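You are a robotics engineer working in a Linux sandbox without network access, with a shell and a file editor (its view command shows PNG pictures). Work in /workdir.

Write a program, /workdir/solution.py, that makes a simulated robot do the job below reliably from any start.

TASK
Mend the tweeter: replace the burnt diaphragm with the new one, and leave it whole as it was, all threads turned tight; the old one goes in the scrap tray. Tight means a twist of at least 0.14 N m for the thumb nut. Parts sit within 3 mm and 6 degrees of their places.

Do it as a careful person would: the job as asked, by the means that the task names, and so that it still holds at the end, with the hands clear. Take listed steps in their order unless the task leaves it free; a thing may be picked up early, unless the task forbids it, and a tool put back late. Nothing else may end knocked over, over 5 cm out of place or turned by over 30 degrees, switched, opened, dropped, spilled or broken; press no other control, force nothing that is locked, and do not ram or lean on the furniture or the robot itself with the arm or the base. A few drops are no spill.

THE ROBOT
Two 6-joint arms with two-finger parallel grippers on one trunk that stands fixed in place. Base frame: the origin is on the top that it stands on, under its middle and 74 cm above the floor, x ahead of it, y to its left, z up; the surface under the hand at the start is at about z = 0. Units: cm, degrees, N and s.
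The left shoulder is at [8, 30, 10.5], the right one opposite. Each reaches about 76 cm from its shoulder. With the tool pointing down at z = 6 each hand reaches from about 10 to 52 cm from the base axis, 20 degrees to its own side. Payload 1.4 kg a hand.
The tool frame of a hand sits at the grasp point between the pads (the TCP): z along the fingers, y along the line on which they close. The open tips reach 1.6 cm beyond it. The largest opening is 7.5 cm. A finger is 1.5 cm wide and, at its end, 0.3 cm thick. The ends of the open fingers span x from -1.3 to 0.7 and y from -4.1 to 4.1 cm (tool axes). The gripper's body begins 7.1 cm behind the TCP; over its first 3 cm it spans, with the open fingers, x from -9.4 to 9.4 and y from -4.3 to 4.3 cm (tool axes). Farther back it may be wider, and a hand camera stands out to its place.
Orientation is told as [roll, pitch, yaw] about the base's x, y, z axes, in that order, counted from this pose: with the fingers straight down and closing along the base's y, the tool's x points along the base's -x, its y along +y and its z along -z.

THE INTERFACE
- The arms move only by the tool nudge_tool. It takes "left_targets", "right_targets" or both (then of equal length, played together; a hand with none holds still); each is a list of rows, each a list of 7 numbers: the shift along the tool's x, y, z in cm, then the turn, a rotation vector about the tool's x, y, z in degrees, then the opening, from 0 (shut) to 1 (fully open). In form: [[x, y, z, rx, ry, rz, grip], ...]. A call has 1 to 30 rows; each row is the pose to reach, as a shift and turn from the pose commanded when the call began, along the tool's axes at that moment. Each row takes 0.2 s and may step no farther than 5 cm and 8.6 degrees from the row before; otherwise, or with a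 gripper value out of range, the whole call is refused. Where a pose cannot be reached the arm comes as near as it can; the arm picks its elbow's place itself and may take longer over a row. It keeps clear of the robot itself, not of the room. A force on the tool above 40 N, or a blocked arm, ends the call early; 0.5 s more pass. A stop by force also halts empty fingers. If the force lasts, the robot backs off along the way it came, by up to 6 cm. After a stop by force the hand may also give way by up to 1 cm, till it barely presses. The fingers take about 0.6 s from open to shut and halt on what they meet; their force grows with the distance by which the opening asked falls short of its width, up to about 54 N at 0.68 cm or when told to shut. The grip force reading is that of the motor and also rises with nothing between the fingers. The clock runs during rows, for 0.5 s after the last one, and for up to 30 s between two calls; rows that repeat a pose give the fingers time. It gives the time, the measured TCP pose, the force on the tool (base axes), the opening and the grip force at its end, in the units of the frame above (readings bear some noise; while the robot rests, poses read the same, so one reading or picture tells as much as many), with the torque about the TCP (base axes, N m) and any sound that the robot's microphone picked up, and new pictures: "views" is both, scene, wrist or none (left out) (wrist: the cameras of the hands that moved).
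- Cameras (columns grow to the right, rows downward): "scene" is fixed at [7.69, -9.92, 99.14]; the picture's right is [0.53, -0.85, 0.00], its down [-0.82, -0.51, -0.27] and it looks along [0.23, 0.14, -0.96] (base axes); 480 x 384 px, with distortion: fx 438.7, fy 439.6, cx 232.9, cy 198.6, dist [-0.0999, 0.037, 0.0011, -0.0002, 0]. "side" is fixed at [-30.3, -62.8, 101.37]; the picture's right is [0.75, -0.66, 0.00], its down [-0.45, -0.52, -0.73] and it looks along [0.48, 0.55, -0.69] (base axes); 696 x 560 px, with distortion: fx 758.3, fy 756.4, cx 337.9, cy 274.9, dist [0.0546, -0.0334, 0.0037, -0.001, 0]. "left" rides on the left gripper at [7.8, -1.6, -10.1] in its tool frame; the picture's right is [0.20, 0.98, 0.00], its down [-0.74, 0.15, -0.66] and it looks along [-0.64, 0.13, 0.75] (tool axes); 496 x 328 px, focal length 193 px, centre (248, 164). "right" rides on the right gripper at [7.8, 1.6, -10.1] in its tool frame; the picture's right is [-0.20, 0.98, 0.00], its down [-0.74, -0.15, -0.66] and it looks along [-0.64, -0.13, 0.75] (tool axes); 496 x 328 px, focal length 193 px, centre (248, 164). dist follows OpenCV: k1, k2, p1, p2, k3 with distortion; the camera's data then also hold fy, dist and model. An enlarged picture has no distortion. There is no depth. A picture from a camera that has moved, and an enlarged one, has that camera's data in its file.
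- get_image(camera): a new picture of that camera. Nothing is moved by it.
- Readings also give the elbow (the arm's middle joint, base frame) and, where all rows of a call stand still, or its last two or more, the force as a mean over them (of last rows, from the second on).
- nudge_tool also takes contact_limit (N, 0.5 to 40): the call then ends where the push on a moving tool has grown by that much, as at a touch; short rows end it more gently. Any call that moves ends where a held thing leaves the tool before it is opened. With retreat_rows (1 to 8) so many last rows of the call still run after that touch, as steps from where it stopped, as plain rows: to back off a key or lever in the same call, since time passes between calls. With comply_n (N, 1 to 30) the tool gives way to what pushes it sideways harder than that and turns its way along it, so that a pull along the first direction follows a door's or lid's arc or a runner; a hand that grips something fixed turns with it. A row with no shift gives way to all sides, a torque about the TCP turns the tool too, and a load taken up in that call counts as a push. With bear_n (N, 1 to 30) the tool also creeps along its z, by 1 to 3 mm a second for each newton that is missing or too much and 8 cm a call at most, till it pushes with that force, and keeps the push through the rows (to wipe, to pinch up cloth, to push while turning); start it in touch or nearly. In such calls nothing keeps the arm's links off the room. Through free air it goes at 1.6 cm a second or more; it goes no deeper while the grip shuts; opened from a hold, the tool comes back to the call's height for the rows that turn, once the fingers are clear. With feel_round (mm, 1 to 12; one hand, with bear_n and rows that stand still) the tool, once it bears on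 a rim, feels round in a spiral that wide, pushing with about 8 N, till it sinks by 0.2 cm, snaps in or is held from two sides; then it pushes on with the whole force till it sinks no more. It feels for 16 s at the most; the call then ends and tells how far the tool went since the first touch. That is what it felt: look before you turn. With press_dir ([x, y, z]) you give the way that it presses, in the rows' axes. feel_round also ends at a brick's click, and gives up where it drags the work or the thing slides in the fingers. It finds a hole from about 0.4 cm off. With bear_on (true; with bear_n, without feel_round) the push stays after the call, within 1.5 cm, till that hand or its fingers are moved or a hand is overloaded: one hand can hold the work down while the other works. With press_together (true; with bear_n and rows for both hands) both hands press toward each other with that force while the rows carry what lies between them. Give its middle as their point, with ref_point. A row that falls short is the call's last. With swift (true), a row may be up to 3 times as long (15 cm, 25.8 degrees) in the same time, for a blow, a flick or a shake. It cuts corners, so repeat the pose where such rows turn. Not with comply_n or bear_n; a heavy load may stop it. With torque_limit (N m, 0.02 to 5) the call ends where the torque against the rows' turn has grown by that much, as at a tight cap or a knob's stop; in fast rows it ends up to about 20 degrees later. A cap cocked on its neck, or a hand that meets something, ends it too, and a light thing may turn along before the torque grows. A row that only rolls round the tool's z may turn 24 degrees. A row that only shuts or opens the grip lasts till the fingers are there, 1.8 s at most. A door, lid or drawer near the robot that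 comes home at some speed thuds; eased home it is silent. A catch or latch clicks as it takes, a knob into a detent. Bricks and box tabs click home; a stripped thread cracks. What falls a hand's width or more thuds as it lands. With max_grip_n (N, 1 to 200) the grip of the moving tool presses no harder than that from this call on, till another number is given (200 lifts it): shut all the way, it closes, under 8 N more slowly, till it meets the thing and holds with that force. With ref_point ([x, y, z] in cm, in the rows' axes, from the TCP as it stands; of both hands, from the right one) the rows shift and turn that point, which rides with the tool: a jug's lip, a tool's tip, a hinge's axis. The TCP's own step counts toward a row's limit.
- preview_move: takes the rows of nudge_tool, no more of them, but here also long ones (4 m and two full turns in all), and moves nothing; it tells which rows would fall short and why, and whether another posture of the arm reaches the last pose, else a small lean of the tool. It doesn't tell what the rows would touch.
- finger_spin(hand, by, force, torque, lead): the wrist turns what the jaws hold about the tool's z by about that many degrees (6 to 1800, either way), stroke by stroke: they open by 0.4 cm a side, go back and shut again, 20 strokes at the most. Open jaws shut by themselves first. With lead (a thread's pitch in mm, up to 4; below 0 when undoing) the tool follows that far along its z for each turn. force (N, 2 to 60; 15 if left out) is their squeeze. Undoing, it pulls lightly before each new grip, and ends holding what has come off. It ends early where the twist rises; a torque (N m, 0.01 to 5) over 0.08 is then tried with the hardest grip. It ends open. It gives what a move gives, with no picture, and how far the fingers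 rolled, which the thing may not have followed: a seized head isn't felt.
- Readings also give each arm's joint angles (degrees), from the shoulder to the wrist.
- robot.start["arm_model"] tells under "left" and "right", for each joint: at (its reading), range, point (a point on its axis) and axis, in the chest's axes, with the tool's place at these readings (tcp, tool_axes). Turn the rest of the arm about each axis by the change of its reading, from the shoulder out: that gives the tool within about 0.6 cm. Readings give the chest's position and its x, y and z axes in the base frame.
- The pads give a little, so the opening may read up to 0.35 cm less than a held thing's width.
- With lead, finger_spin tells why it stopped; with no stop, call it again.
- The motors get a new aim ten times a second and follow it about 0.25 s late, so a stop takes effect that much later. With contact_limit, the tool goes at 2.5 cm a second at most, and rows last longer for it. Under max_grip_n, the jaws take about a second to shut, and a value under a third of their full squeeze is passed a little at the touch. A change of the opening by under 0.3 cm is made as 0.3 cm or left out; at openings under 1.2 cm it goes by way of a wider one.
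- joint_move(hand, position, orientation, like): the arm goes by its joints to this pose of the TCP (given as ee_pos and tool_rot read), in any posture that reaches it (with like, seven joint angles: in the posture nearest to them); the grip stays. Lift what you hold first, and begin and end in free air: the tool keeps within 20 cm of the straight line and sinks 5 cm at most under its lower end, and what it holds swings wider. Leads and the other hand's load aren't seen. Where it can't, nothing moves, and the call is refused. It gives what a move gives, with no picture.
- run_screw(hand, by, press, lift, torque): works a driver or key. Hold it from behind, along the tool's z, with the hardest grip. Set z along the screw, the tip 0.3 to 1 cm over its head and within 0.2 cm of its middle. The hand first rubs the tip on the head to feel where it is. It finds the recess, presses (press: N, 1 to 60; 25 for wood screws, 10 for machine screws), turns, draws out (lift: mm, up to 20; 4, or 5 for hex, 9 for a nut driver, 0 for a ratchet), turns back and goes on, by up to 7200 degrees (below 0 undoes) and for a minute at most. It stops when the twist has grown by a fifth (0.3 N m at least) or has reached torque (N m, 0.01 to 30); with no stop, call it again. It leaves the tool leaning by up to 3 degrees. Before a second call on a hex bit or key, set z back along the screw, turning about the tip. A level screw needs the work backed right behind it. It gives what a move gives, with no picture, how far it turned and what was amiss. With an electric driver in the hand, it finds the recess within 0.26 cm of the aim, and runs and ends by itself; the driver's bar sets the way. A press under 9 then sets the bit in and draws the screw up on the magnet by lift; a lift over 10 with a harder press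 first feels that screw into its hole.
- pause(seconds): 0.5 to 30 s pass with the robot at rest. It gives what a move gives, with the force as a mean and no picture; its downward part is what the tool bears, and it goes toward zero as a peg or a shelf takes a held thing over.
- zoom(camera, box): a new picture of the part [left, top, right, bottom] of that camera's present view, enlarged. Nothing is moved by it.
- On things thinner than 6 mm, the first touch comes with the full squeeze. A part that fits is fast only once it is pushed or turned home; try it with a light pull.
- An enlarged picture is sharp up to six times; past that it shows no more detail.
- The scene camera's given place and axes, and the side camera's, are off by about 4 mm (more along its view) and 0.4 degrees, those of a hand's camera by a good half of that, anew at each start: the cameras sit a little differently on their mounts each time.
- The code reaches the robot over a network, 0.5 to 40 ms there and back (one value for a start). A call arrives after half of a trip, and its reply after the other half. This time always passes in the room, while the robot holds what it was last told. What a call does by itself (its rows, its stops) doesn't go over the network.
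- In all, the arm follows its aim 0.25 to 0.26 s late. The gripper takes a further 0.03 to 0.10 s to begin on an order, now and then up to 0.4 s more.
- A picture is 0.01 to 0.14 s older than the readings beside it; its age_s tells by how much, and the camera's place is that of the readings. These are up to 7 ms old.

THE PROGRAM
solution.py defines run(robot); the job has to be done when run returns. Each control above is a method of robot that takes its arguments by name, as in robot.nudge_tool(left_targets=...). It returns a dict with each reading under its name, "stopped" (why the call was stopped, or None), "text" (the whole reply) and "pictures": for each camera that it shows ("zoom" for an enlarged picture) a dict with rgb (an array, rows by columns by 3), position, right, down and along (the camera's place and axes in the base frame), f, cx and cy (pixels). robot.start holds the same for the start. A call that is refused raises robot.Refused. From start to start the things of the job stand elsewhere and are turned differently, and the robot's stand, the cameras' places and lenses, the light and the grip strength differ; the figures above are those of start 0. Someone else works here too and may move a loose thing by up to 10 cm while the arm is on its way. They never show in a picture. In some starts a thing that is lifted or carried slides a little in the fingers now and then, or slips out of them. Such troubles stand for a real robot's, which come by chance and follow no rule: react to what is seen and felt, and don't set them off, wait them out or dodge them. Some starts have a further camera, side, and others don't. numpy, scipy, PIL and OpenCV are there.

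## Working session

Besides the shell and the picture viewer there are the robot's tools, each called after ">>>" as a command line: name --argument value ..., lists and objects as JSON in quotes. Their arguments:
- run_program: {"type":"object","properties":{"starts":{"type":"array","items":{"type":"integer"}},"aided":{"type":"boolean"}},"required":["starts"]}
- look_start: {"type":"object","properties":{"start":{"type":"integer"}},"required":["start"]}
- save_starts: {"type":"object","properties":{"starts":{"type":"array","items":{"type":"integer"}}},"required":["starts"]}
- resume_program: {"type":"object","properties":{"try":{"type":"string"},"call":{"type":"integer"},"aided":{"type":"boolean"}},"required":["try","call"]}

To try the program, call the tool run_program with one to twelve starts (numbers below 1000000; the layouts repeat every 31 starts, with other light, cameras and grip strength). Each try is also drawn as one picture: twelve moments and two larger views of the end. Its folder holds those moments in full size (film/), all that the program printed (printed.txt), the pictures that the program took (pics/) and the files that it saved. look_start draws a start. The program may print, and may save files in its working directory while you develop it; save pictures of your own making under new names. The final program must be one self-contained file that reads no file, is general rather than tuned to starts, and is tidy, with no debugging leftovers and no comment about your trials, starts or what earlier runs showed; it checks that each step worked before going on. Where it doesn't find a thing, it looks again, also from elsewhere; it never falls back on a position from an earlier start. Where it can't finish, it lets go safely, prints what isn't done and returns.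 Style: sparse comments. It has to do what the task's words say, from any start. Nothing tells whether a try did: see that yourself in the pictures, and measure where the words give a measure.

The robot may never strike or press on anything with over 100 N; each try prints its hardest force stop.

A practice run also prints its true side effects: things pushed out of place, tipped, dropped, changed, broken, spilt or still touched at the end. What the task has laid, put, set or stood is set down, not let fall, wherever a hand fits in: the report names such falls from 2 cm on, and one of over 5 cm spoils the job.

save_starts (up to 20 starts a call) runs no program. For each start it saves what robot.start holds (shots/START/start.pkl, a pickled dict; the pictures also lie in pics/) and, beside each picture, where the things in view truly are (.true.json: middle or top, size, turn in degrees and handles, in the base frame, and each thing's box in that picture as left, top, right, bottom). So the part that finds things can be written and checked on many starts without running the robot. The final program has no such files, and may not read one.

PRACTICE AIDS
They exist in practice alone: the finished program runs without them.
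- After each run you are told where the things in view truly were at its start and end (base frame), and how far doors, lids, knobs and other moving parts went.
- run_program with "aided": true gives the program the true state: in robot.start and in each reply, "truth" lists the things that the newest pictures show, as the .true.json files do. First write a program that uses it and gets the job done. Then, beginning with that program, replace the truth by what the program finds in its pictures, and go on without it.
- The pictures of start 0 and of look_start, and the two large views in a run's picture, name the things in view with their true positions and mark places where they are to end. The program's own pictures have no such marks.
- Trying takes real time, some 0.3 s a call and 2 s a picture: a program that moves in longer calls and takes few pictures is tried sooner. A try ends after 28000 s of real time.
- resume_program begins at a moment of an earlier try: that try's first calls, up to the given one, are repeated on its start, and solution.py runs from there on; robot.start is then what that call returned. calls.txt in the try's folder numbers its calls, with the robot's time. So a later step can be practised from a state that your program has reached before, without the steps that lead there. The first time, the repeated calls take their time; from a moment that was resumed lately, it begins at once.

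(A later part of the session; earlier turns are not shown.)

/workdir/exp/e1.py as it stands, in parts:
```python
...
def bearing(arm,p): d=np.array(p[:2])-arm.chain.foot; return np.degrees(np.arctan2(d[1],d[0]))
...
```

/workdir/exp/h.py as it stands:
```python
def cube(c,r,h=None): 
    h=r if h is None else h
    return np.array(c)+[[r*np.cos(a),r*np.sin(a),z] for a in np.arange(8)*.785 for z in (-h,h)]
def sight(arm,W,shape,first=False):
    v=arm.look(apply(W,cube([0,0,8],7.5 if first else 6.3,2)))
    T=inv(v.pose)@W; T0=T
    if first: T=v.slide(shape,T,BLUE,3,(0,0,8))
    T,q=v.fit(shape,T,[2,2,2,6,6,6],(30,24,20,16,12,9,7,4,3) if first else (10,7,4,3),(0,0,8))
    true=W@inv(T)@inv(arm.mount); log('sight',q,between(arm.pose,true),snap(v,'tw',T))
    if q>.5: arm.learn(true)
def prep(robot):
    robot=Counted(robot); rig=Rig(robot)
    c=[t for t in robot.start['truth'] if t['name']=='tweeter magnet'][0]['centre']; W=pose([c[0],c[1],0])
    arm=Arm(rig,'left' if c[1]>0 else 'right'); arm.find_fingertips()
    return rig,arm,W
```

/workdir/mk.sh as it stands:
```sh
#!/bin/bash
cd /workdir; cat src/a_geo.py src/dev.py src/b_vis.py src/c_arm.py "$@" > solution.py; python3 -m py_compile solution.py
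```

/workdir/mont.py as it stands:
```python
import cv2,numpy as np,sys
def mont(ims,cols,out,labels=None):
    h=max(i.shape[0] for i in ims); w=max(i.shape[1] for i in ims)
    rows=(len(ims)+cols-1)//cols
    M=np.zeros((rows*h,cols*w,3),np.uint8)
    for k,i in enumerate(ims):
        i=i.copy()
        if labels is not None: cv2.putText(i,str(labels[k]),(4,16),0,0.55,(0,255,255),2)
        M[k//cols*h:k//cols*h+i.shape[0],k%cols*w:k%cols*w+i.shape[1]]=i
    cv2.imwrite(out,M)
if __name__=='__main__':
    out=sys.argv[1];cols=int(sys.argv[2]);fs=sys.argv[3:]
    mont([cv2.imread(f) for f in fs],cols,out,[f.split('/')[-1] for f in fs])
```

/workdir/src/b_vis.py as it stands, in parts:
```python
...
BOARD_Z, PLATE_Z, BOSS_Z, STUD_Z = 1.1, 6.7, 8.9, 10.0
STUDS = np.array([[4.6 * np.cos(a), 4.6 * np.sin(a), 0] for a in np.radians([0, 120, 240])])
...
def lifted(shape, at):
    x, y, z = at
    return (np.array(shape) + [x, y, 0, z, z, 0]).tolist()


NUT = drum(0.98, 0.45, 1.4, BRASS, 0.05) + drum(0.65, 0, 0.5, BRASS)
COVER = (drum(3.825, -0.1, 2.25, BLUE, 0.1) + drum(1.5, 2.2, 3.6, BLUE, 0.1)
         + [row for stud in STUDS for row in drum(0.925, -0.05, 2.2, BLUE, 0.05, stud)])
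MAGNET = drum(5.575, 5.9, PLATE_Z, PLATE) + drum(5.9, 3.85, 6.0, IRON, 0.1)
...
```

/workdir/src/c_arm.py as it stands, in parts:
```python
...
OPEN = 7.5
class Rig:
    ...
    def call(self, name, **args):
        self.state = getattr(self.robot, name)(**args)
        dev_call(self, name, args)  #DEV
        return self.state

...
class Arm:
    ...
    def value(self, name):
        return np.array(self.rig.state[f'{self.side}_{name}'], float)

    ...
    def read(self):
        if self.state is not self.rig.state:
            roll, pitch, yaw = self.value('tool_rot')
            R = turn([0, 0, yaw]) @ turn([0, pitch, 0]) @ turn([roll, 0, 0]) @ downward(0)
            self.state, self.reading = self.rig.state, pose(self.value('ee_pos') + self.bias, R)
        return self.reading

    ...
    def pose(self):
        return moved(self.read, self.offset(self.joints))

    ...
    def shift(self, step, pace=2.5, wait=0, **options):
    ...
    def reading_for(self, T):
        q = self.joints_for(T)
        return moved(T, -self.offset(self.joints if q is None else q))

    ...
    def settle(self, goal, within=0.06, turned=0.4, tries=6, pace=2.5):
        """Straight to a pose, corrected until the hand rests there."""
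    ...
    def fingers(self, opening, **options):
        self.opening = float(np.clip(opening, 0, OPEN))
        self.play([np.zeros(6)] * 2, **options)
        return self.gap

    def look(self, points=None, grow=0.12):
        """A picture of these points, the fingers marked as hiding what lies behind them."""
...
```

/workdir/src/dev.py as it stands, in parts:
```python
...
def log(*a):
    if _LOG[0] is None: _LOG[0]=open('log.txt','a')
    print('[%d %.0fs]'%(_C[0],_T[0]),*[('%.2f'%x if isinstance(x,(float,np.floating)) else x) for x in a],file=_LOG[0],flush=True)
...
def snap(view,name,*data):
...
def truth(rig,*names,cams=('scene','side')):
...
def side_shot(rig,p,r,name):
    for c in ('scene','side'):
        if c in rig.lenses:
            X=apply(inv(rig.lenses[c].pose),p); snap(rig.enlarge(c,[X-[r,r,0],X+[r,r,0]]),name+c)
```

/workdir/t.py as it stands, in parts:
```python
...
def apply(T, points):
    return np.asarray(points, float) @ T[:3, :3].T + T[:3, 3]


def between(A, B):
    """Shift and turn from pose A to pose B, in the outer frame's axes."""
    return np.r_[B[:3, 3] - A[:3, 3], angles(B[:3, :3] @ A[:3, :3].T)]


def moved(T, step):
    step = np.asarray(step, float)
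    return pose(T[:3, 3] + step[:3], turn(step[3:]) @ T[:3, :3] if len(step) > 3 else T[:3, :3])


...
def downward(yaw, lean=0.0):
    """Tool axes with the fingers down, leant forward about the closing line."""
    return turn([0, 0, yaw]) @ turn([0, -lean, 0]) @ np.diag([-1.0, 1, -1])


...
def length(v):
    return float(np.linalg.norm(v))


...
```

>>> run_program --starts '[0]' --aided true

```text
start 0: the program crashed; ended at 0 s after 2 calls; force stops 0; side effects: none; picture: runs/010_start0/film.png
truly, at the start (base frame, cm): new diaphragm middle [25.0, 18.8, 2.1], turned -33.0 degrees; back cover middle [32.0, 2.5, 8.5], turned -90.0 degrees; thumb nut middle [28.9, -1.5, 9.6], turned -90.0 degrees; thumb nut middle [35.8, 2.5, 9.6], turned -90.0 degrees; thumb nut middle [28.9, 6.5, 9.6], turned -90.0 degrees; scrap tray top [35.2, -19.0, 1.5], turned -93.0 degrees; scrap tray middle [35.2, -19.0, 2.4], turned -93.0 degrees; tweeter magnet middle [31.2, 2.5, 5.6], turned -90.0 degrees; tweeter leaflet middle [57.8, 5.0, 13.3], turned -90.0 degrees; brown job board middle [30.7, 2.5, 1.0], turned -90.0 degrees
truly, at the end (base frame, cm): new diaphragm middle [25.0, 18.8, 2.1], turned -33.0 degrees; back cover middle [32.0, 2.5, 8.5], turned -90.0 degrees; thumb nut middle [28.9, -1.5, 9.6], turned -90.0 degrees; thumb nut middle [35.8, 2.5, 9.6], turned -90.0 degrees; thumb nut middle [28.9, 6.5, 9.6], turned -90.0 degrees; scrap tray top [35.2, -19.0, 1.5], turned -93.0 degrees; scrap tray middle [35.2, -19.0, 2.4], turned -93.0 degrees; tweeter magnet middle [31.2, 2.5, 5.6], turned -90.0 degrees; tweeter leaflet middle [57.8, 5.0, 13.3], turned -90.0 degrees; brown job board middle [30.7, 2.5, 1.0], turned -90.0 degrees
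Traceback (most recent call last):
  File "solution.py", line 611, in run
    b=bearing(arm,W[:3,3])
      ^^^^^^^
NameError: name 'bearing' is not defined
```

```bash
cd /workdir && sed -n '1,16p' exp/e1.py | grep -v '^def run' > exp/h.py; tail -2 exp/h.py; grep -n bearing exp/h.py; ./mk.sh exp/h.py exp/e2.py
```

```text
    return rig,arm,W
def bearing(arm,p): d=np.array(p[:2])-arm.chain.foot; return np.degrees(np.arctan2(d[1],d[0]))
16:def bearing(arm,p): d=np.array(p[:2])-arm.chain.foot; return np.degrees(np.arctan2(d[1],d[0]))
```

>>> run_program --starts '[0]' --aided true

```text
start 0: the program ran to its end; ended at 305 s after 304 calls; force stops 0; side effects: none; picture: runs/011_start0/film.png
truly, at the start (base frame, cm): new diaphragm middle [25.0, 18.8, 2.1], turned -33.0 degrees; back cover middle [32.0, 2.5, 8.5], turned -90.0 degrees; thumb nut middle [28.9, -1.5, 9.6], turned -90.0 degrees; thumb nut middle [35.8, 2.5, 9.6], turned -90.0 degrees; thumb nut middle [28.9, 6.5, 9.6], turned -90.0 degrees; scrap tray top [35.2, -19.0, 1.5], turned -93.0 degrees; scrap tray middle [35.2, -19.0, 2.4], turned -93.0 degrees; tweeter magnet middle [31.2, 2.5, 5.6], turned -90.0 degrees; tweeter leaflet middle [57.8, 5.0, 13.3], turned -90.0 degrees; brown job board middle [30.7, 2.5, 1.0], turned -90.0 degrees
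truly, at the end (base frame, cm): new diaphragm middle [25.0, 18.8, 2.1], turned -33.0 degrees; back cover middle [32.0, 2.5, 8.5], turned -90.0 degrees; thumb nut middle [28.9, -1.5, 9.6], turned -90.0 degrees; thumb nut middle [35.8, 2.5, 9.6], turned -90.0 degrees; thumb nut middle [28.9, 6.5, 10.1], turned -91.0 degrees; scrap tray top [35.2, -19.0, 1.5], turned -93.0 degrees; tweeter magnet middle [31.2, 2.5, 5.6], turned -90.0 degrees; brown job board middle [30.7, 2.5, 1.0], turned -90.0 degrees; scrap tray middle [35.2, -19.0, 2.4], turned -93.0 degrees; tweeter leaflet middle [57.8, 5.0, 13.3], turned -90.0 degrees
```

```bash
cd /workdir; cat runs/011_start0/log.txt | sed 's/thumb nut//g; s/nudge_ //' | cut -c1-200 | sed -n '20,130p'
```

```text
[20 22s]     . l 12>[-0.18  0.4   0.02 14.2   1.17 88.74  0.43]  p [29.13  6.73 13.23] [  -0.1  -10.2 -132.9] F [2.6, -1.9, 2.3] Tz 0.02 gap 3.17 0.10 q 78.80 -85.30  
[21 22s] sight 0.87 [ 0.18  0.15 -0.03  0.03 -0.56  0.77] s004_tw
[21 22s] at [ 0.2   0.07 -0.07  0.9  -0.86  1.36]
[22 23s]     . l 3>[ 0.18 -0.09  2.08  0.26 -1.24  1.34  0.43]  p [28.87  6.73 11.17] [  -0.2  -11.4 -134.5] F [-2.7, 1.8, -1.7] Tz 0.03 gap 3.17 0.00 q 74.50 -87.20  
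[23 24s]     . l 1>[-0.    0.1   0.07 -0.23  0.01 -0.22  0.43]  p [28.94  6.71 11.18] [  -0.1  -11.3 -134.5] F [-2.4, 1.2, -0.8] Tz 0.03 gap 3.17 0.00 q 74.50 -87.20  
[24 24s]     . l 1>[-0.04  0.03  0.08 -0.12 -0.09 -0.22  0.43]  p [28.93  6.59 11.05] [   0.3  -11.3 -134.2] F [0.8, -0.8, 0.7] Tz -0.03 gap 3.17 0.10 q 73.60 -86.60  
[25 25s]     . l 1>[ 0.03 -0.04 -0.06  0.33 -0.08  0.05  0.43]  p [28.95  6.62 11.05] [   0.2  -11.7 -134.1] F [-1.3, 1.1, -0.6] Tz 0.01 gap 3.17 0.20 q 73.80 -86.80  
[26 26s]     . l 1>[-0.   -0.04 -0.06  0.25  0.32  0.16  0.43]  p [28.97  6.59 11.14] [  -0.2  -11.6 -134.4] F [-1.4, 0.6, -1.8] Tz 0.00 gap 3.17 0.00 q 74.50 -87.20  
[27 26s]     . l 1>[ 0.02 -0.07  0.03 -0.2   0.21 -0.11  0.43]  p [28.89  6.67 11.01] [  -0.2  -11.2 -134.5] F [2.0, -1.5, 0.5] Tz -0.03 gap 3.17 0.10 q 74.10 -87.00  
[28 26s] sight 0.93 [ 0.02  0.05 -0.04 -0.13  0.15 -0.27] s005_tw
[29 27s]     . l 1>[-0.04  0.03 -0.14 -0.3  -0.04 -0.45  0.43]  p [29.04  6.61 11.2 ] [   0.   -11.2 -134.1] F [-1.5, 1.8, -0.6] Tz -0.05 gap 3.17 0.10 q 74.50 -86.80  
[30 28s]     . l 1>[-0.08 -0.09  0.08 -0.02  0.01 -0.1   0.43]  p [28.85  6.66 11.07] [  -0.2  -11.2 -133.7] F [-0.3, 0.0, -1.1] Tz 0.00 gap 3.17 0.10 q 74.10 -86.20  
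[31 29s]     . l 1>[-0.01  0.08 -0.07 -0.13  0.    0.29  0.43]  p [28.93  6.59 11.15] [   0.   -11.2 -133.7] F [-1.2, 2.3, -0.7] Tz -0.01 gap 3.17 0.00 q 74.10 -86.10  
[32 30s]     . l 2>[0. 0. 0. 0. 0. 0. 0.] {'max_grip_n': 30} p [28.87  6.64 11.21] [   0.3  -11.3 -133.9] F [2.7, -2.4, 1.6] Tz 0.02 gap 1.78 26.50 q 73.90 -86.30  left_mean force: [1.4, -1.06, 0.57] 
[32 30s] grip [-0.04  0.04  0.07 -0.29 -0.14  0.16]
[33 32s]     . l 8>[ -0.14  -0.2    0.04 -10.67   0.02 -59.02   0.  ]  p [28.67  6.59 11.23] [ -0.3 -11.1 -74.6] F [0.6, -0.2, 0.4] Tz -0.08 gap 1.81 26.80 q 65.00 -27.50  
[34 35s]     . l 8>[ -0.22  -0.16   0.02 -10.64   0.42 -59.15   0.  ]  p [28.65  6.34 11.24] [ -0.7 -10.  -14.4] F [-1.8, 2.3, 0.2] Tz -0.05 gap 1.81 25.90 q 65.80 29.80  
[35 37s]     . l 8>[ -0.25  -0.21   0.01 -10.56   0.53 -59.26   0.  ]  p [28.78  6.16 11.25] [ 0.4 -9.4 46.1] F [1.3, -1.2, 1.3] Tz -0.07 gap 1.81 26.40 q 75.50 89.60  
[35 37s] end [ 0.01  0.04  0.1   1.19  0.46 -0.03]
[36 38s]     . l 1>[-0.05  0.   -0.3   0.    0.    0.    0.  ]  p [28.78  6.2  11.3 ] [ 0.4 -9.4 46.1] F [-1.7, 2.4, -4.9] Tz -0.02 gap 1.81 26.60 q 75.70 89.60  
[36 38s] pull [ 0.01  0.08  0.15  1.19  0.46 -0.03]
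[39 38s] TRUTH [('', [28.9, -1.5, 9.6], -90.0, 0), ('', [35.8, 2.5, 9.6], -90.0, 0), ('', [28.9, 6.5, 9.6], 89.0, 0)]
[40 38s]     . l 1>[ 0.05 -0.    0.3   0.    0.    0.    0.  ]  p [28.81  6.21 11.25] [ 0.2 -9.4 46.2] F [3.3, -1.9, 3.4] Tz -0.03 gap 1.81 26.70 q 75.30 89.70  
[41 40s]     . l 2>[0.   0.   0.   0.   0.   0.   0.43]  p [28.73  6.17 11.23] [ 0.3 -9.3 46.2] F [1.9, -2.2, 1.0] Tz -0.02 gap 3.19 0.00 q 75.30 89.70  left_mean force: [2.07, -2.01, 1.4] | right_mea
[41 40s] open [-0.04  0.05  0.08  1.05  0.45  0.05]
[43 40s] TRUTH [('', [28.9, -1.5, 9.6], -90.0, 0), ('', [35.8, 2.5, 9.6], -90.0, 0), ('', [28.9, 6.5, 9.6], 89.0, 0)]
[44 40s]     . l 1>[ 0.02 -0.06  0.08  1.05  0.44 -0.12  0.43]  p [28.68  6.16 11.18] [-0.4 -8.7 46.4] F [0.8, 0.6, -0.1] Tz 0.02 gap 3.19 0.00 q 74.30 89.60  
[45 41s]     . l 1>[-0.03 -0.09  0.03  0.39 -0.17  0.09  0.43]  p [28.74  6.06 11.17] [-0.8 -8.8 46.4] F [-1.0, 0.7, -0.3] Tz 0.00 gap 3.19 0.10 q 73.90 89.60  
[46 44s]     . l 12>[-0.18  0.41  0.05 15.5   0.49 88.91  0.43]  p [28.63  6.42 11.23] [ -1.6 -10.6 -43.7] F [2.3, -0.9, 1.1] Tz 0.06 gap 3.19 0.20 q 64.00 1.60  
[47 47s]     . l 12>[-0.19  0.27  0.   16.07  0.79 88.56  0.43]  p [29.06  6.61 11.23] [  -0.1  -11.4 -134. ] F [0.4, -0.9, 0.4] Tz 0.07 gap 3.19 0.10 q 74.60 -86.80  
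[47 47s] back [ 0.15  0.01  0.09 -0.08  0.22 -0.02]
[48 48s]     . l 1>[-0.09 -0.1   0.11 -0.1   0.21 -0.    0.43]  p [28.78  6.6  11.11] [  -0.3  -11.4 -134.2] F [2.7, -2.2, 1.5] Tz -0.04 gap 3.19 0.00 q 74.40 -86.60  
[49 49s]     . l 1>[ 0.08  0.09 -0.05 -0.33  0.2  -0.2   0.43]  p [28.89  6.59 11.08] [   0.2  -11.1 -133.8] F [1.8, -0.9, 1.7] Tz -0.06 gap 3.19 0.00 q 73.80 -86.20  
[50 49s]     . l 1>[ 0.01  0.01 -0.06  0.26 -0.09  0.19  0.43]  p [28.89  6.58 11.21] [   0.2  -11.1 -133.8] F [-0.5, 0.6, -1.9] Tz 0.00 gap 3.19 0.10 q 74.10 -86.20  
[51 50s]     . l 1>[ 0.04 -0.    0.06  0.26 -0.09  0.19  0.43]  p [28.92  6.58 11.2 ] [   0.2  -11.1 -134.2] F [-0.5, 0.1, -0.4] Tz -0.02 gap 3.19 0.00 q 74.10 -86.60  
[52 51s]     . l 1>[ 0.02 -0.02  0.06  0.17 -0.09 -0.2   0.43]  p [28.97  6.58 11.12] [  -0.3  -11.4 -134. ] F [0.8, -1.1, 0.5] Tz 0.01 gap 3.19 0.00 q 74.50 -86.60  
[53 52s]     . l 1>[-0.03 -0.06 -0.02 -0.3   0.21 -0.    0.43]  p [28.87  6.56 11.07] [  -0.3  -10.9 -134. ] F [1.8, -1.7, 0.4] Tz -0.04 gap 3.19 0.00 q 74.30 -86.20  
[54 52s] sight 0.91 [ 0.06  0.02 -0.02 -0.11 -0.04 -0.14] s007_tw
[55 52s]     . l 1>[ 0.02 -0.05 -0.11 -0.24 -0.22 -0.11  0.43]  p [28.8   6.67 11.13] [   0.  -11. -134.] F [1.2, -1.7, 0.2] Tz 0.01 gap 3.19 0.00 q 74.00 -86.20  
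[56 53s]     . l 1>[-0.03  0.1  -0.02  0.09 -0.14 -0.16  0.43]  p [28.89  6.64 11.25] [   0.   -11.3 -133.8] F [-1.4, 1.7, -1.4] Tz 0.03 gap 3.19 0.10 q 74.40 -86.30  
[57 54s]     . l 1>[-0.05  0.02  0.1   0.13  0.16  0.03  0.43]  p [28.87  6.56 11.15] [  -0.1  -11.3 -133.9] F [-2.3, 0.8, -0.5] Tz -0.06 gap 3.19 0.10 q 74.30 -86.30  
[58 56s]     . l 2>[0. 0. 0. 0. 0. 0. 0.] {'max_grip_n': 30} p [28.84  6.57 11.14] [  -0.3  -11.3 -133.8] F [-2.2, 2.2, 0.9] Tz -0.01 gap 1.81 25.60 q 74.40 -86.30  left_mean force: [-0.63, 0.31, 0.33
[58 56s] grip [-0.01 -0.01 -0.02  0.01  0.24  0.  ]
[59 58s]     . l 8>[ -0.11  -0.19   0.04 -10.73  -0.55 -58.93   0.  ]  p [28.74  6.47 11.15] [ -1.  -11.1 -74.3] F [-3.2, 3.1, 0.0] Tz -0.08 gap 1.81 25.90 q 65.30 -27.40  
[60 60s]     . l 8>[ -0.22  -0.15   0.03 -10.68  -0.32 -59.11   0.  ]  p [28.77  6.36 11.17] [ -1.3 -10.4 -14.4] F [1.3, -0.8, 3.5] Tz -0.07 gap 1.81 26.30 q 64.80 29.50  
[61 62s]     . l 8>[ -0.25  -0.21   0.01 -10.98  -0.11 -59.18   0.  ]  p [28.9   6.26 11.17] [-0.1 -9.7 45.9] F [-2.4, 2.6, -0.2] Tz -0.03 gap 1.81 26.50 q 74.70 89.30  
[61 62s] end [ 0.14  0.14  0.02  1.04 -0.11 -0.34]
[62 63s]     . l 1>[-0.05 -0.   -0.3   0.    0.    0.    0.  ]  p [28.86  6.23 11.25] [ 0.  -9.6 46. ] F [-4.3, 4.6, -7.9] Tz 0.01 gap 1.81 26.20 q 75.00 89.40  
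[62 63s] pull [ 0.1   0.11  0.1   1.04  0.03 -0.22]
[65 63s] TRUTH [('', [28.9, -1.5, 9.6], -90.0, 0), ('', [35.8, 2.5, 9.6], -90.0, 0), ('', [28.9, 6.5, 9.7], -91.0, 0)]
[66 64s]     . l 1>[ 0.05 -0.    0.3   0.    0.    0.    0.  ]  p [28.85  6.2  11.2 ] [ 0.  -9.6 46. ] F [2.3, -1.2, 2.2] Tz -0.02 gap 1.81 26.20 q 74.80 89.40  
[67 65s]     . l 2>[0.   0.   0.   0.   0.   0.   0.43]  p [28.83  6.17 11.14] [-0.1 -9.3 46.3] F [0.7, -1.6, 0.3] Tz -0.03 gap 3.19 0.10 q 74.60 89.70  left_mean force: [1.23, -1.38, 0.71] | right_me
[67 65s] open [ 0.07  0.05 -0.01  0.75  0.17  0.06]
[69 65s] TRUTH [('', [28.9, -1.5, 9.6], -90.0, 0), ('', [35.8, 2.5, 9.6], -90.0, 0), ('', [28.9, 6.5, 9.7], -91.0, 0)]
[70 66s]     . l 1>[ 0.07  0.02 -0.13  0.64  0.43 -0.04  0.43]  p [28.73  6.1  11.27] [-0.9 -8.8 46.5] F [0.7, -0.4, -1.7] Tz 0.04 gap 3.19 0.00 q 74.00 89.60  
[71 69s]     . l 12>[-0.18  0.42  0.05 15.48  0.69 88.9   0.43]  p [28.51  6.5  11.25] [ -1.7 -10.4 -43.4] F [0.0, 0.8, 0.7] Tz 0.03 gap 3.19 0.00 q 64.20 1.90  
[72 72s]     . l 12>[-0.18  0.24 -0.01 15.82  1.05 88.51  0.43]  p [28.88  6.45 11.27] [  -0.4  -10.9 -133.6] F [2.5, -0.8, 0.9] Tz 0.02 gap 3.19 0.20 q 74.80 -85.70  
[72 72s] back [ 0.03 -0.13  0.01  0.36  0.02  0.19]
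[73 72s]     . l 1>[ 0.08 -0.11 -0.   -0.22 -0.24  0.23  0.43]  p [28.77  6.59 11.19] [  -0.3  -11.5 -134. ] F [2.2, -1.6, 0.1] Tz 0.02 gap 3.19 0.00 q 74.60 -86.40  
[74 73s]     . l 1>[ 0.03  0.07 -0.08 -0.22  0.36 -0.16  0.43]  p [28.8   6.53 11.29] [   0.1  -11.1 -134.1] F [0.2, -1.2, 0.9] Tz -0.01 gap 3.19 0.10 q 74.20 -86.20  
[75 74s]     . l 1>[ 0.08  0.    0.02  0.17 -0.04 -0.26  0.43]  p [28.93  6.5  11.35] [  -0.1  -11.1 -133.9] F [-2.5, 1.8, -1.9] Tz 0.00 gap 3.19 0.00 q 74.80 -86.20  
[76 75s]     . l 1>[ 0.02 -0.11  0.09  0.01 -0.04 -0.06  0.43]  p [28.89  6.55 11.26] [  -0.3  -11.1 -133.9] F [0.8, -0.8, 0.5] Tz 0.02 gap 3.19 0.00 q 74.80 -86.20  
[77 75s] sight 0.90 [-0.07 -0.08 -0.   -0.22  0.01 -0.29] s009_tw
[78 76s]     . l 1>[ 0.12 -0.04 -0.04 -0.16  0.11 -0.33  0.43]  p [28.9   6.77 11.23] [  -0.5  -11.1 -133.4] F [0.7, -2.2, 1.7] Tz 0.00 gap 3.19 0.10 q 74.80 -86.10  
[79 76s]     . l 1>[-0.07  0.09 -0.02 -0.2   0.12  0.11  0.43]  p [28.99  6.67 11.25] [   0.1  -10.9 -133.6] F [0.5, 0.6, 0.8] Tz 0.02 gap 3.19 0.00 q 74.20 -86.00  
[80 77s]     . l 1>[-0.06 -0.04  0.    0.36 -0.07 -0.08  0.43]  p [28.86  6.65 11.28] [  -0.1  -10.9 -133.5] F [-1.9, 2.0, -2.6] Tz 0.01 gap 3.19 0.10 q 74.40 -85.90  
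[81 78s]     . l 1>[ 0.05  0.04  0.01  0.18 -0.08  0.02  0.43]  p [28.94  6.68 11.3 ] [  -0.5  -11.1 -133.4] F [2.0, -1.5, 1.4] Tz -0.04 gap 3.19 0.20 q 75.00 -86.10  
[82 79s]     . l 2>[0. 0. 0. 0. 0. 0. 0.] {'max_grip_n': 30} p [28.94  6.7  11.26] [  -0.6  -11.1 -133.4] F [0.1, 0.3, -0.2] Tz -0.01 gap 1.81 25.30 q 74.90 -86.00  left_mean force: [-0.39, 0.3, 0.07]
[82 79s] grip [ 0.02  0.05 -0.    0.13  0.31  0.05]
[83 82s]     . l 8>[ -0.16  -0.19   0.05 -10.66  -0.83 -58.81   0.  ]  p [28.77  6.68 11.25] [ -1.2 -11.3 -74. ] F [-0.1, -0.1, 0.0] Tz -0.09 gap 1.81 25.60 q 65.30 -27.50  
[84 84s]     . l 8>[ -0.24  -0.17   0.03 -10.93  -0.58 -59.     0.  ]  p [28.69  6.41 11.27] [ -1.6 -10.3 -13.7] F [1.1, -3.6, 5.1] Tz -0.09 gap 1.78 32.40 q 65.00 30.00  
[85 86s]     . l 8>[ -0.26  -0.21   0.02 -10.89  -0.47 -59.18   0.  ]  p [28.74  6.12 11.29] [-0.7 -9.7 46.4] F [3.1, -2.0, 2.7] Tz -0.05 gap 1.78 32.00 q 74.40 90.00  
[85 86s] end [-0.04 -0.01  0.04  0.6  -0.52  0.  ]
[86 87s]     . l 1>[-0.05 -0.   -0.3   0.    0.    0.    0.  ]  p [28.74  6.13 11.34] [-0.4 -9.6 46.6] F [-3.1, 2.4, -9.5] Tz -0.04 gap 1.78 31.70 q 74.90 90.20  
[86 87s] pull [-0.04  0.    0.09  0.73 -0.23  0.25]
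[89 87s] TRUTH [('', [28.9, -1.5, 9.6], -90.0, 0), ('', [35.8, 2.5, 9.6], -90.0, 0), ('', [28.9, 6.5, 9.7], 89.0, 0)]
[90 88s]     . l 1>[0.05 0.   0.3  0.   0.   0.   0.  ]  p [28.77  6.16 11.3 ] [-0.6 -9.7 46.6] F [2.9, -1.4, 2.1] Tz -0.02 gap 1.78 32.40 q 74.60 90.20  
[91 89s]     . l 2>[0.   0.   0.   0.   0.   0.   0.43]  p [28.78  6.16 11.28] [-0.5 -9.7 46.6] F [1.0, 0.3, 0.2] Tz 0.02 gap 3.19 0.10 q 74.60 90.20  left_mean force: [0.08, 0.18, 0.29] | right_mean 
[91 89s] open [-0.    0.03  0.03  0.73 -0.38  0.24]
[93 89s] TRUTH [('', [28.9, -1.5, 9.6], -90.0, 0), ('', [35.8, 2.5, 9.6], -90.0, 0), ('', [28.9, 6.5, 9.7], 89.0, 0)]
[94 92s]     . l 12>[-0.17  0.43  0.05 16.79  0.11 88.63  0.43]  p [28.63  6.65 11.23] [ -1.5 -11.2 -43.1] F [0.7, 0.6, 0.5] Tz 0.01 gap 3.19 0.10 q 63.20 2.00  
[95 95s]     . l 12>[-0.17  0.31 -0.01 17.07  0.94 88.1   0.43]  p [28.98  6.73 11.26] [  -0.1  -11.7 -133.2] F [-1.7, 0.2, -1.3] Tz 0.04 gap 3.19 0.00 q 74.40 -86.20  
[95 95s] back [ 0.06  0.08 -0.   -0.64  0.38  0.35]
[96 96s]     . l 1>[-0.09  0.01  0.01  0.23  0.73  0.31  0.43]  p [28.9   6.64 11.27] [  -0.4  -11.2 -133.6] F [-0.9, 1.8, -0.4] Tz -0.01 gap 3.19 0.10 q 74.80 -86.20  
[97 96s] sight 0.91 [ 0.09  0.11 -0.03 -0.17 -0.05  0.15] s011_tw
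[98 97s]     . l 1>[-0.08 -0.01 -0.01  0.03  0.3   0.03  0.43]  p [28.88  6.62 11.26] [  -0.3  -10.9 -133.7] F [1.1, -1.2, -0.4] Tz -0.01 gap 3.19 0.00 q 74.70 -86.00  
[99 97s]     . l 1>[-0.09  0.02 -0.01  0.13  0.   -0.06  0.43]  p [28.7   6.49 11.29] [  -0.4  -10.9 -133.8] F [-0.5, 1.9, -0.9] Tz -0.02 gap 3.19 0.00 q 74.80 -85.70  
[100 98s]     . l 1>[ 0.13  0.06 -0.02  0.01 -0.   -0.16  0.43]  p [28.92  6.44 11.4 ] [  -0.7  -10.9 -133.6] F [-3.0, 2.1, -1.7] Tz 0.03 gap 3.19 0.10 q 75.50 -85.80  
[101 99s]     . l 1>[ 0.04 -0.13  0.11 -0.26 -0.    0.03  0.43]  p [28.8   6.62 11.28] [  -0.4  -10.6 -133.7] F [2.4, -2.2, 1.6] Tz -0.03 gap 3.19 0.00 q 74.70 -85.80  
[102 100s]     . l 1>[-0.03  0.08  0.    0.03 -0.3  -0.06  0.43]  p [28.9   6.53 11.25] [  -0.5  -11.  -133.6] F [-2.0, 2.2, -1.4] Tz 0.04 gap 3.19 0.00 q 74.90 -85.90  
[103 100s]     . l 1>[-0.04 -0.06 -0.03 -0.06  0.1   0.03  0.43]  p [28.91  6.58 11.25] [  -0.5  -11.  -133.6] F [1.7, -1.1, 0.6] Tz -0.01 gap 3.19 0.20 q 74.90 -86.00  
[104 102s]     . l 2>[0. 0. 0. 0. 0. 0. 0.] {'max_grip_n': 30} p [28.84  6.61 11.3 ] [  -0.6  -11.  -133.6] F [-0.5, 1.0, -0.6] Tz 0.01 gap 1.78 25.40 q 75.10 -85.90  left_mean force: [-0.54, 0.18, -0
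[104 102s] grip [0.01 0.07 0.01 0.04 0.19 0.  ]
[105 104s]     . l 8>[ -0.09  -0.19   0.05 -10.7   -0.75 -58.87   0.  ]  p [28.76  6.53 11.3 ] [ -0.7 -11.5 -74.3] F [1.6, -3.0, 2.6] Tz -0.01 gap 1.76 31.60 q 65.00 -27.40  
[106 106s]     . l 8>[ -0.22  -0.14   0.03 -11.2   -0.1  -58.98   0.  ]  p [28.75  6.31 11.38] [ -0.9 -10.8 -13.8] F [3.3, -2.4, 1.6] Tz -0.05 gap 1.76 31.60 q 65.30 30.40  
[107 108s]     . l 8>[ -0.25  -0.21   0.02 -11.43   0.23 -59.08   0.  ]  p [28.85  6.21 11.35] [  0.4 -10.3  46. ] F [1.7, 0.0, 4.8] Tz -0.07 gap 1.76 31.10 q 75.80 89.90  
[107 108s] end [ 0.09  0.1   0.1   1.74 -0.19 -0.18]
[108 109s]     . l 1>[-0.05  0.   -0.3   0.    0.    0.    0.  ]  p [28.83  6.22 11.4 ] [  0.4 -10.3  46. ] F [-2.8, 2.0, -6.4] Tz -0.02 gap 1.76 31.30 q 76.00 89.80  
[108 109s] pull [ 0.07  0.11  0.15  1.74 -0.19 -0.19]
[111 109s] TRUTH [('', [28.9, -1.5, 9.6], -90.0, 0), ('', [35.8, 2.5, 9.6], -90.0, 0), ('', [28.9, 6.5, 9.8], -91.0, 0)]
[112 110s]     . l 1>[ 0.05 -0.    0.3   0.    0.    0.    0.  ]  p [28.91  6.28 11.38] [  0.2 -10.3  46.1] F [2.7, -3.0, 2.9] Tz -0.01 gap 1.76 31.30 q 75.70 89.80  
[113 111s]     . l 2>[0.   0.   0.   0.   0.   0.   0.43]  p [28.87  6.24 11.37] [  0.3 -10.2  46.4] F [0.1, 0.2, 0.5] Tz -0.05 gap 3.17 0.00 q 75.80 90.20  left_mean force: [0.43, -0.53, 0.45] | righ
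[113 111s] open [ 0.11  0.13  0.12  1.6  -0.19  0.2 ]
[115 111s] TRUTH [('', [28.9, -1.5, 9.6], -90.0, 0), ('', [35.8, 2.5, 9.6], -90.0, 0), ('', [28.9, 6.5, 9.8], -93.0, 0)]
[116 112s]     . l 1>[ 0.17 -0.01 -0.01  0.99  1.29  0.03  0.43]  p [28.62  6.19 11.24] [-0.2 -8.5 46.2] F [0.8, -1.8, 0.7] Tz 0.02 gap 3.17 0.00 q 74.60 89.30  
[117 113s]     . l 1>[-0.06 -0.16 -0.12  0.49 -0.43 -0.15  0.43]  p [28.62  6.06 11.42] [-0.6 -8.8 46.2] F [-0.2, -1.0, -1.5] Tz -0.02 gap 3.17 0.10 q 74.60 89.60  
[118 114s]     . l 1>[-0.12 -0.07  0.07  0.08 -0.12 -0.15  0.43]  p [28.81  6.05 11.43] [-1.  -8.8 46.6] F [2.2, -1.6, 0.7] Tz -0.05 gap 3.17 0.10 q 74.30 89.70  
[119 117s]     . l 12>[-0.17  0.42  0.04 15.37  0.94 88.9   0.43]  p [28.8   6.48 11.35] [ -1.6 -10.3 -43.2] F [2.3, -1.8, 0.5] Tz 0.06 gap 3.17 0.00 q 64.80 1.80  
[120 120s]     . l 12>[-0.18  0.21 -0.03 15.81  1.26 88.42  0.43]  p [28.96  6.48 11.45] [  -0.9  -10.7 -133.2] F [-1.4, 0.9, -0.7] Tz 0.04 gap 3.17 0.00 q 75.80 -85.50  
[120 120s] back [ 0.12 -0.07  0.07  0.46  0.18  0.35]
[121 120s]     . l 1>[-0.02 -0.13  0.07 -0.38 -0.2   0.43  0.43]  p [28.83  6.61 11.28] [  -0.5  -10.7 -133.5] F [1.2, -2.3, 0.6] Tz 0.00 gap 3.17 0.10 q 74.90 -85.70  
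```

```bash
cd /workdir && cat runs/011_start0/log.txt | grep -A0 -E 'TRUTH|pull|1>\[-0.05 +-?0\. +-0.3' | sed -E 's/.*6\.5, ([0-9.]+)\], ([-0-9.]+), ([0-9]+).*/   nut \1 \2 \3/; s/.*(F \[[^]]*\]).*/\1/' | paste - - - - | cut -c1-170; ls -la --time-style=full-iso runs/011_start0/s0*_tw.jpg | awk '{print $7}' | cut -c1-8 | tr '\n' ' '; ls -la --time-style=full-iso runs/008_start*/printed.txt | awk '{print $7}' | cut -c1-8 | tr '\n' ' '; python3 mont.py v/m.png 3 runs/011_start0/s0{06,16,28}_pull.jpg
```

```text
F [-1.7, 2.4, -4.9]	[36 38s] pull [ 0.01  0.08  0.15  1.19  0.46 -0.03]	   nut 9.6 89.0 0	--
   nut 9.6 89.0 0	--	F [-4.3, 4.6, -7.9]	[62 63s] pull [ 0.1   0.11  0.1   1.04  0.03 -0.22]
   nut 9.7 -91.0 0	--	   nut 9.7 -91.0 0	--
F [-3.1, 2.4, -9.5]	[86 87s] pull [-0.04  0.    0.09  0.73 -0.23  0.25]	   nut 9.7 89.0 0	--
   nut 9.7 89.0 0	--	F [-2.8, 2.0, -6.4]	[108 109s] pull [ 0.07  0.11  0.15  1.74 -0.19 -0.19]
   nut 9.8 -91.0 0	--	   nut 9.8 -93.0 0	--
F [-0.2, 0.8, -6.5]	[131 132s] pull [-0.02  0.09  0.11  0.4   0.19  0.  ]	   nut 9.8 88.0 0	--
   nut 9.8 88.0 0	--	F [-4.4, 3.3, -9.8]	[156 157s] pull [-0.03  0.06  0.1   0.62  0.13  0.31]
   nut 9.8 -91.0 0	--	   nut 9.8 -91.0 0	--
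F [-2.1, 2.6, -7.9]	[175 178s] pull [ 0.06  0.14  0.13  0.6   0.18 -0.03]	   nut 9.9 89.0 0	--
   nut 9.9 89.0 0	--	F [-3.4, 5.2, -8.2]	[197 200s] pull [ 0.09  0.15  0.21  1.23 -0.2  -0.36]
   nut 9.9 -91.0 0	--	   nut 9.9 -91.0 0	--
F [-2.8, 3.5, -6.9]	[223 226s] pull [ 0.03  0.12  0.21  0.8  -0.52  0.18]	   nut 10.0 90.0 0	--
   nut 10.0 90.0 0	--	F [-2.3, 2.2, -6.1]	[244 248s] pull [ 0.05  0.17  0.17  0.92 -0.27  0.01]
   nut 10.0 -91.0 0	--	   nut 10.0 -91.0 0	--
[267 271s] pull [0.02 0.11 0.11 1.96 0.19 0.25]	   nut 10.0 90.0 0	--	   nut 10.0 89.0 0
--	F [-2.0, 3.5, -5.5]	[293 297s] pull [-0.06  0.03  0.22  0.84  0.07 -0.14]	   nut 10.1 -91.0 0
--	   nut 10.1 -91.0 0		
14:19:42 14:19:45 14:19:47 14:19:50 14:19:53 14:20:22 14:20:53 14:21:23 14:21:56 14:22:31 14:23:00 14:23:25 14:23:54 14:24:20 14:24:46 14:25:15 14:01:04 14:00:47 14:01:18 14:01:23 14:00:45 14:00:45 14:01:10 14:01:05 14:00:47 14:01:08 
```

View /workdir/v/m.png

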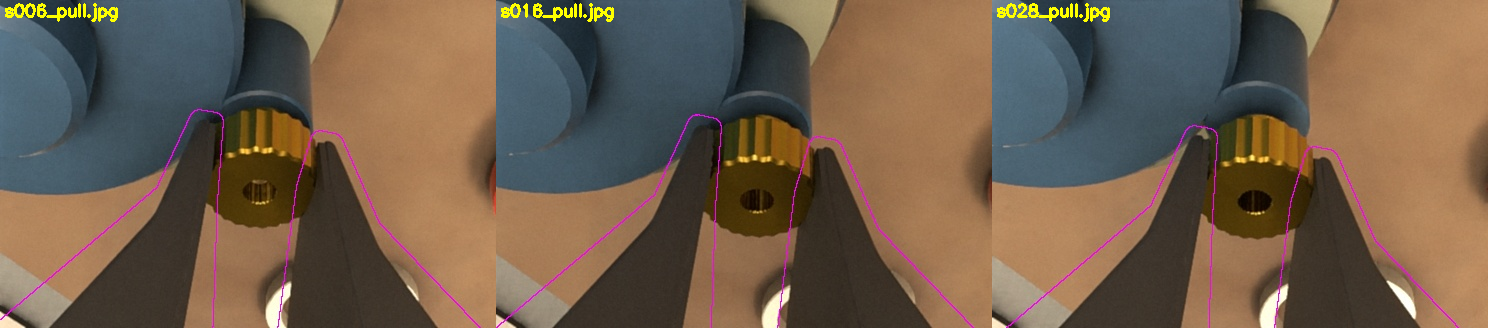

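```bash
cd /workdir
cat > exp/e3.py <<'E'
GRIP=np.array([-0.1,0,1.15])
def hold(p,yaw,lean=10):
    R=downward(yaw,lean); return pose(np.array(p)-R@GRIP,R)
def rows(arm,path,gaps,**o):
    r=[arm.reading_for(T) for T in path]; R=arm.read[:3,:3]
    rows=[]
    for T,g in zip(r[1:],gaps):
        st=between(r[0],T); rows.append([*map(float,np.r_[st[:3]@R,st[3:]@R]),g/OPEN])
    arm.opening=gaps[-1]
    return arm.rig.call('nudge_tool',views='none',**{arm.side+'_targets':rows},**o)['stopped']
def arc(p,y0,y1,rise=0,step=20):
    n=int(abs(y1-y0)/step)+1
    return [hold(p+[0,0,rise*u],y0+(y1-y0)*u) for u in np.linspace(0,1,n+1)]
def run(robot):
    rig,arm,W=prep(robot)
    shape=MAGNET+lifted(COVER,(0,0,PLATE_Z))+[r for s in STUDS for r in lifted(NUT,s+[0,0,BOSS_Z])]
    b=bearing(arm,W[:3,3])
    arm.settle(pose([38,arm.pose[1,3]*.8,17],downward(b/3,12)),.5,2)
    arm.settle(pose(W[:3,3]+[0,0,16],downward(b,15)),.2,1); sight(arm,W,shape,True)
    s=apply(W,STUDS[1 if arm.side=='left' else 2]); b=bearing(arm,s)
    arm.fingers(3.2); A=105
    p=s+[0,0,12]
    arm.settle(hold(p,b),.15,1); sight(arm,W,shape)
    P=arc(p,b,b+A); rows(arm,P,[3.2]*30,swift=True); sight(arm,W,shape); log('at',between(hold(p,b+A),arm.pose))
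    P=arc(p,b+A,b-A); rows(arm,P,[3.2]*30,swift=True); sight(arm,W,shape); log('at',between(hold(p,b-A),arm.pose))
    p=s+[0,0,9.85]
    arm.fingers(3.2,max_grip_n=30)
    for i in range(30):
        G=hold(p,b-A); arm.settle(G,.15,1.0,pace=1); t0=time.time()
        P=arc(p,b-A,b+A,.05); P=[P[0]]+P+[moved(P[-1],[0,0,.5])]
        rows(arm,P,[0]*30,swift=True); e=between(P[-2],arm.pose)
        t=truth(rig,'nut',cams=['left']); t=[x for x in t if length(np.array(x[1][:2])-s[:2])<1.5]
        log('R',i,e,arm.value('force'),t and t[0][1:])
        if e[2]>.42:
            snap(arm.look(cube(s+[0,0,10.5],2)),'off'); side_shot(rig,s+[0,0,10],3,'off')
            arm.shift([0,0,.5]); e=between(P[-2],arm.pose); log('R more',e,arm.value('force'))
            if e[2]>.8: break
            arm.shift([0,0,-.5])
        Q=arc(p+[0,0,.047],b+A,b-A)
        rows(arm,[P[-1],Q[0],Q[0]]+Q[1:],[0]+[3.2]*30,swift=True); p=p+[0,0,.047]
        log('R   back',between(hold(p,b-A),arm.pose),time.time()-t0)
    snap(arm.look(cube(s+[0,0,10.5],2)),'off'); side_shot(rig,s+[0,0,10],3,'end')
E
./mk.sh exp/h.py exp/e3.py
```

```text
(no output)
```

>>> run_program --starts '[0]' --aided true

```text
start 0: the program ran to its end; ended at 100 s after 64 calls; force stops 0; side effects: horn nut2 is still touched; picture: runs/012_start0/film.png
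truly, at the start (base frame, cm): new diaphragm middle [25.0, 18.8, 2.1], turned -33.0 degrees; back cover middle [32.0, 2.5, 8.5], turned -90.0 degrees; thumb nut middle [28.9, -1.5, 9.6], turned -90.0 degrees; thumb nut middle [35.8, 2.5, 9.6], turned -90.0 degrees; thumb nut middle [28.9, 6.5, 9.6], turned -90.0 degrees; scrap tray top [35.2, -19.0, 1.5], turned -93.0 degrees; scrap tray middle [35.2, -19.0, 2.4], turned -93.0 degrees; tweeter magnet middle [31.2, 2.5, 5.6], turned -90.0 degrees; tweeter leaflet middle [57.8, 5.0, 13.3], turned -90.0 degrees; brown job board middle [30.7, 2.5, 1.0], turned -90.0 degrees
truly, at the end (base frame, cm): new diaphragm middle [25.0, 18.8, 2.1], turned -33.0 degrees; back cover middle [32.0, 2.5, 8.5], turned -90.0 degrees; thumb nut middle [28.9, -1.5, 9.6], turned -90.0 degrees; thumb nut middle [35.8, 2.5, 9.6], turned -90.0 degrees; thumb nut middle [28.9, 6.5, 11.0], turned 57.0 degrees; scrap tray top [35.2, -19.0, 1.5], turned -93.0 degrees; tweeter magnet middle [31.2, 2.5, 5.6], turned -90.0 degrees; brown job board middle [30.7, 2.5, 1.0], turned -90.0 degrees; scrap tray middle [35.2, -19.0, 2.4], turned -93.0 degrees; tweeter leaflet middle [57.8, 5.0, 13.3], turned -90.0 degrees
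```

```bash
cd /workdir; grep -E '\] (R|at|sight)' runs/012_start0/log.txt | cut -c1-130
```

```text
[7 5s] sight 0.93 [ 0.25  0.13 -0.19  1.73 -0.53 -1.82] s001_tw
[11 9s] sight 0.93 [-0.13 -0.07  0.02  0.06 -0.21 -0.05] s002_tw
[13 11s] sight 0.89 [ 0.14 -0.03 -0.   -0.88 -0.15  0.11] s003_tw
[13 11s] at [ 0.09 -0.26 -0.07 -1.06 -0.32  0.01]
[15 14s] sight 0.94 [ 0.15  0.   -0.01  0.05 -0.57  0.45] s004_tw
[15 14s] at [ 0.36 -0.22 -0.01  0.99 -0.66  0.52]
[19 20s] R 0 [-0.01  0.2   0.05 -0.22 -0.18 -0.17] [ -3.9   3.1 -11.5] ([28.9, 6.5, 9.6], 118.0, 0)
[20 23s] R   back [-0.08 -0.05 -0.04 -0.29 -0.14  0.24] 9.57
[22 27s] R 1 [0.01 0.16 0.03 1.   0.37 0.1 ] [  1.1  -1.6 -12.7] ([28.9, 6.5, 9.7], -31.0, 0)
[23 30s] R   back [-0.14  0.03 -0.08 -1.67  0.13  0.23] 10.44
[26 35s] R 2 [ 0.05  0.17  0.09  0.6   0.27 -0.45] [ -3.9   3.4 -14.6] ([28.9, 6.5, 9.7], 179.0, 0)
[27 38s] R   back [ 0.03  0.08 -0.01 -0.79 -0.41 -0.16] 9.34
[29 42s] R 3 [ 0.03  0.13  0.07  0.96  1.1  -0.7 ] [ -3.8   3.  -12.6] ([28.9, 6.5, 9.8], 28.0, 0)
[30 45s] R   back [ 0.07 -0.01  0.11 -1.97 -1.07 -0.12] 9.76
[33 50s] R 4 [-0.04  0.11  0.01  0.72 -0.14 -0.4 ] [ -3.3   3.2 -12.7] ([28.9, 6.5, 9.8], -122.0, 0)
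[34 54s] R   back [-0.01 -0.1  -0.08 -1.06  0.22  0.05] 9.21
[37 58s] R 5 [-0.07  0.07  0.    0.99 -0.08 -0.17] [ -2.4   3.  -16. ] ([28.9, 6.5, 9.9], 88.0, 0)
[38 61s] R   back [ 0.07  0.09  0.01 -1.48  0.   -0.07] 7.85
[41 66s] R 6 [-0.08  0.12  0.01  1.48 -0.02 -0.22] [-0.3  0.6 -7.6] ([28.9, 6.5, 9.9], -63.0, 0)
[42 70s] R   back [-0.09 -0.05  0.07 -1.77  0.85  0.12] 7.57
[45 74s] R 7 [ 0.    0.16  0.01  0.94 -0.16 -0.39] [ -2.1   1.  -11.1] ([28.9, 6.5, 10.0], 148.0, 0)
[46 78s] R   back [-0.    0.08 -0.13 -1.13  0.53  0.03] 7.67
[49 82s] R 8 [-0.09  0.07  0.02  0.73  0.3  -0.44] [-3.8  4.5 -9.9] ([28.9, 6.5, 10.0], -2.0, 0)
[50 86s] R   back [ 0.08 -0.   -0.02 -1.36 -0.41 -0.05] 7.69
[53 90s] R 9 [ 0.02  0.16  0.1   1.34 -0.05 -0.34] [ -2.    2.1 -16.2] ([28.9, 6.5, 10.1], -153.0, 0)
[54 94s] R   back [-0.13 -0.05 -0.01 -1.79  0.5   0.05] 7.56
[57 98s] R 10 [ 0.08 -0.01  0.44  0.6   0.26 -0.35] [-2.2  3.2 -2.1] ([29.0, 6.4, 10.6], 57.0, 0)
[61 99s] R more [ 0.03  0.09  0.92  0.7   0.44 -0.32] [ 0.   1.2 -1.6]
```

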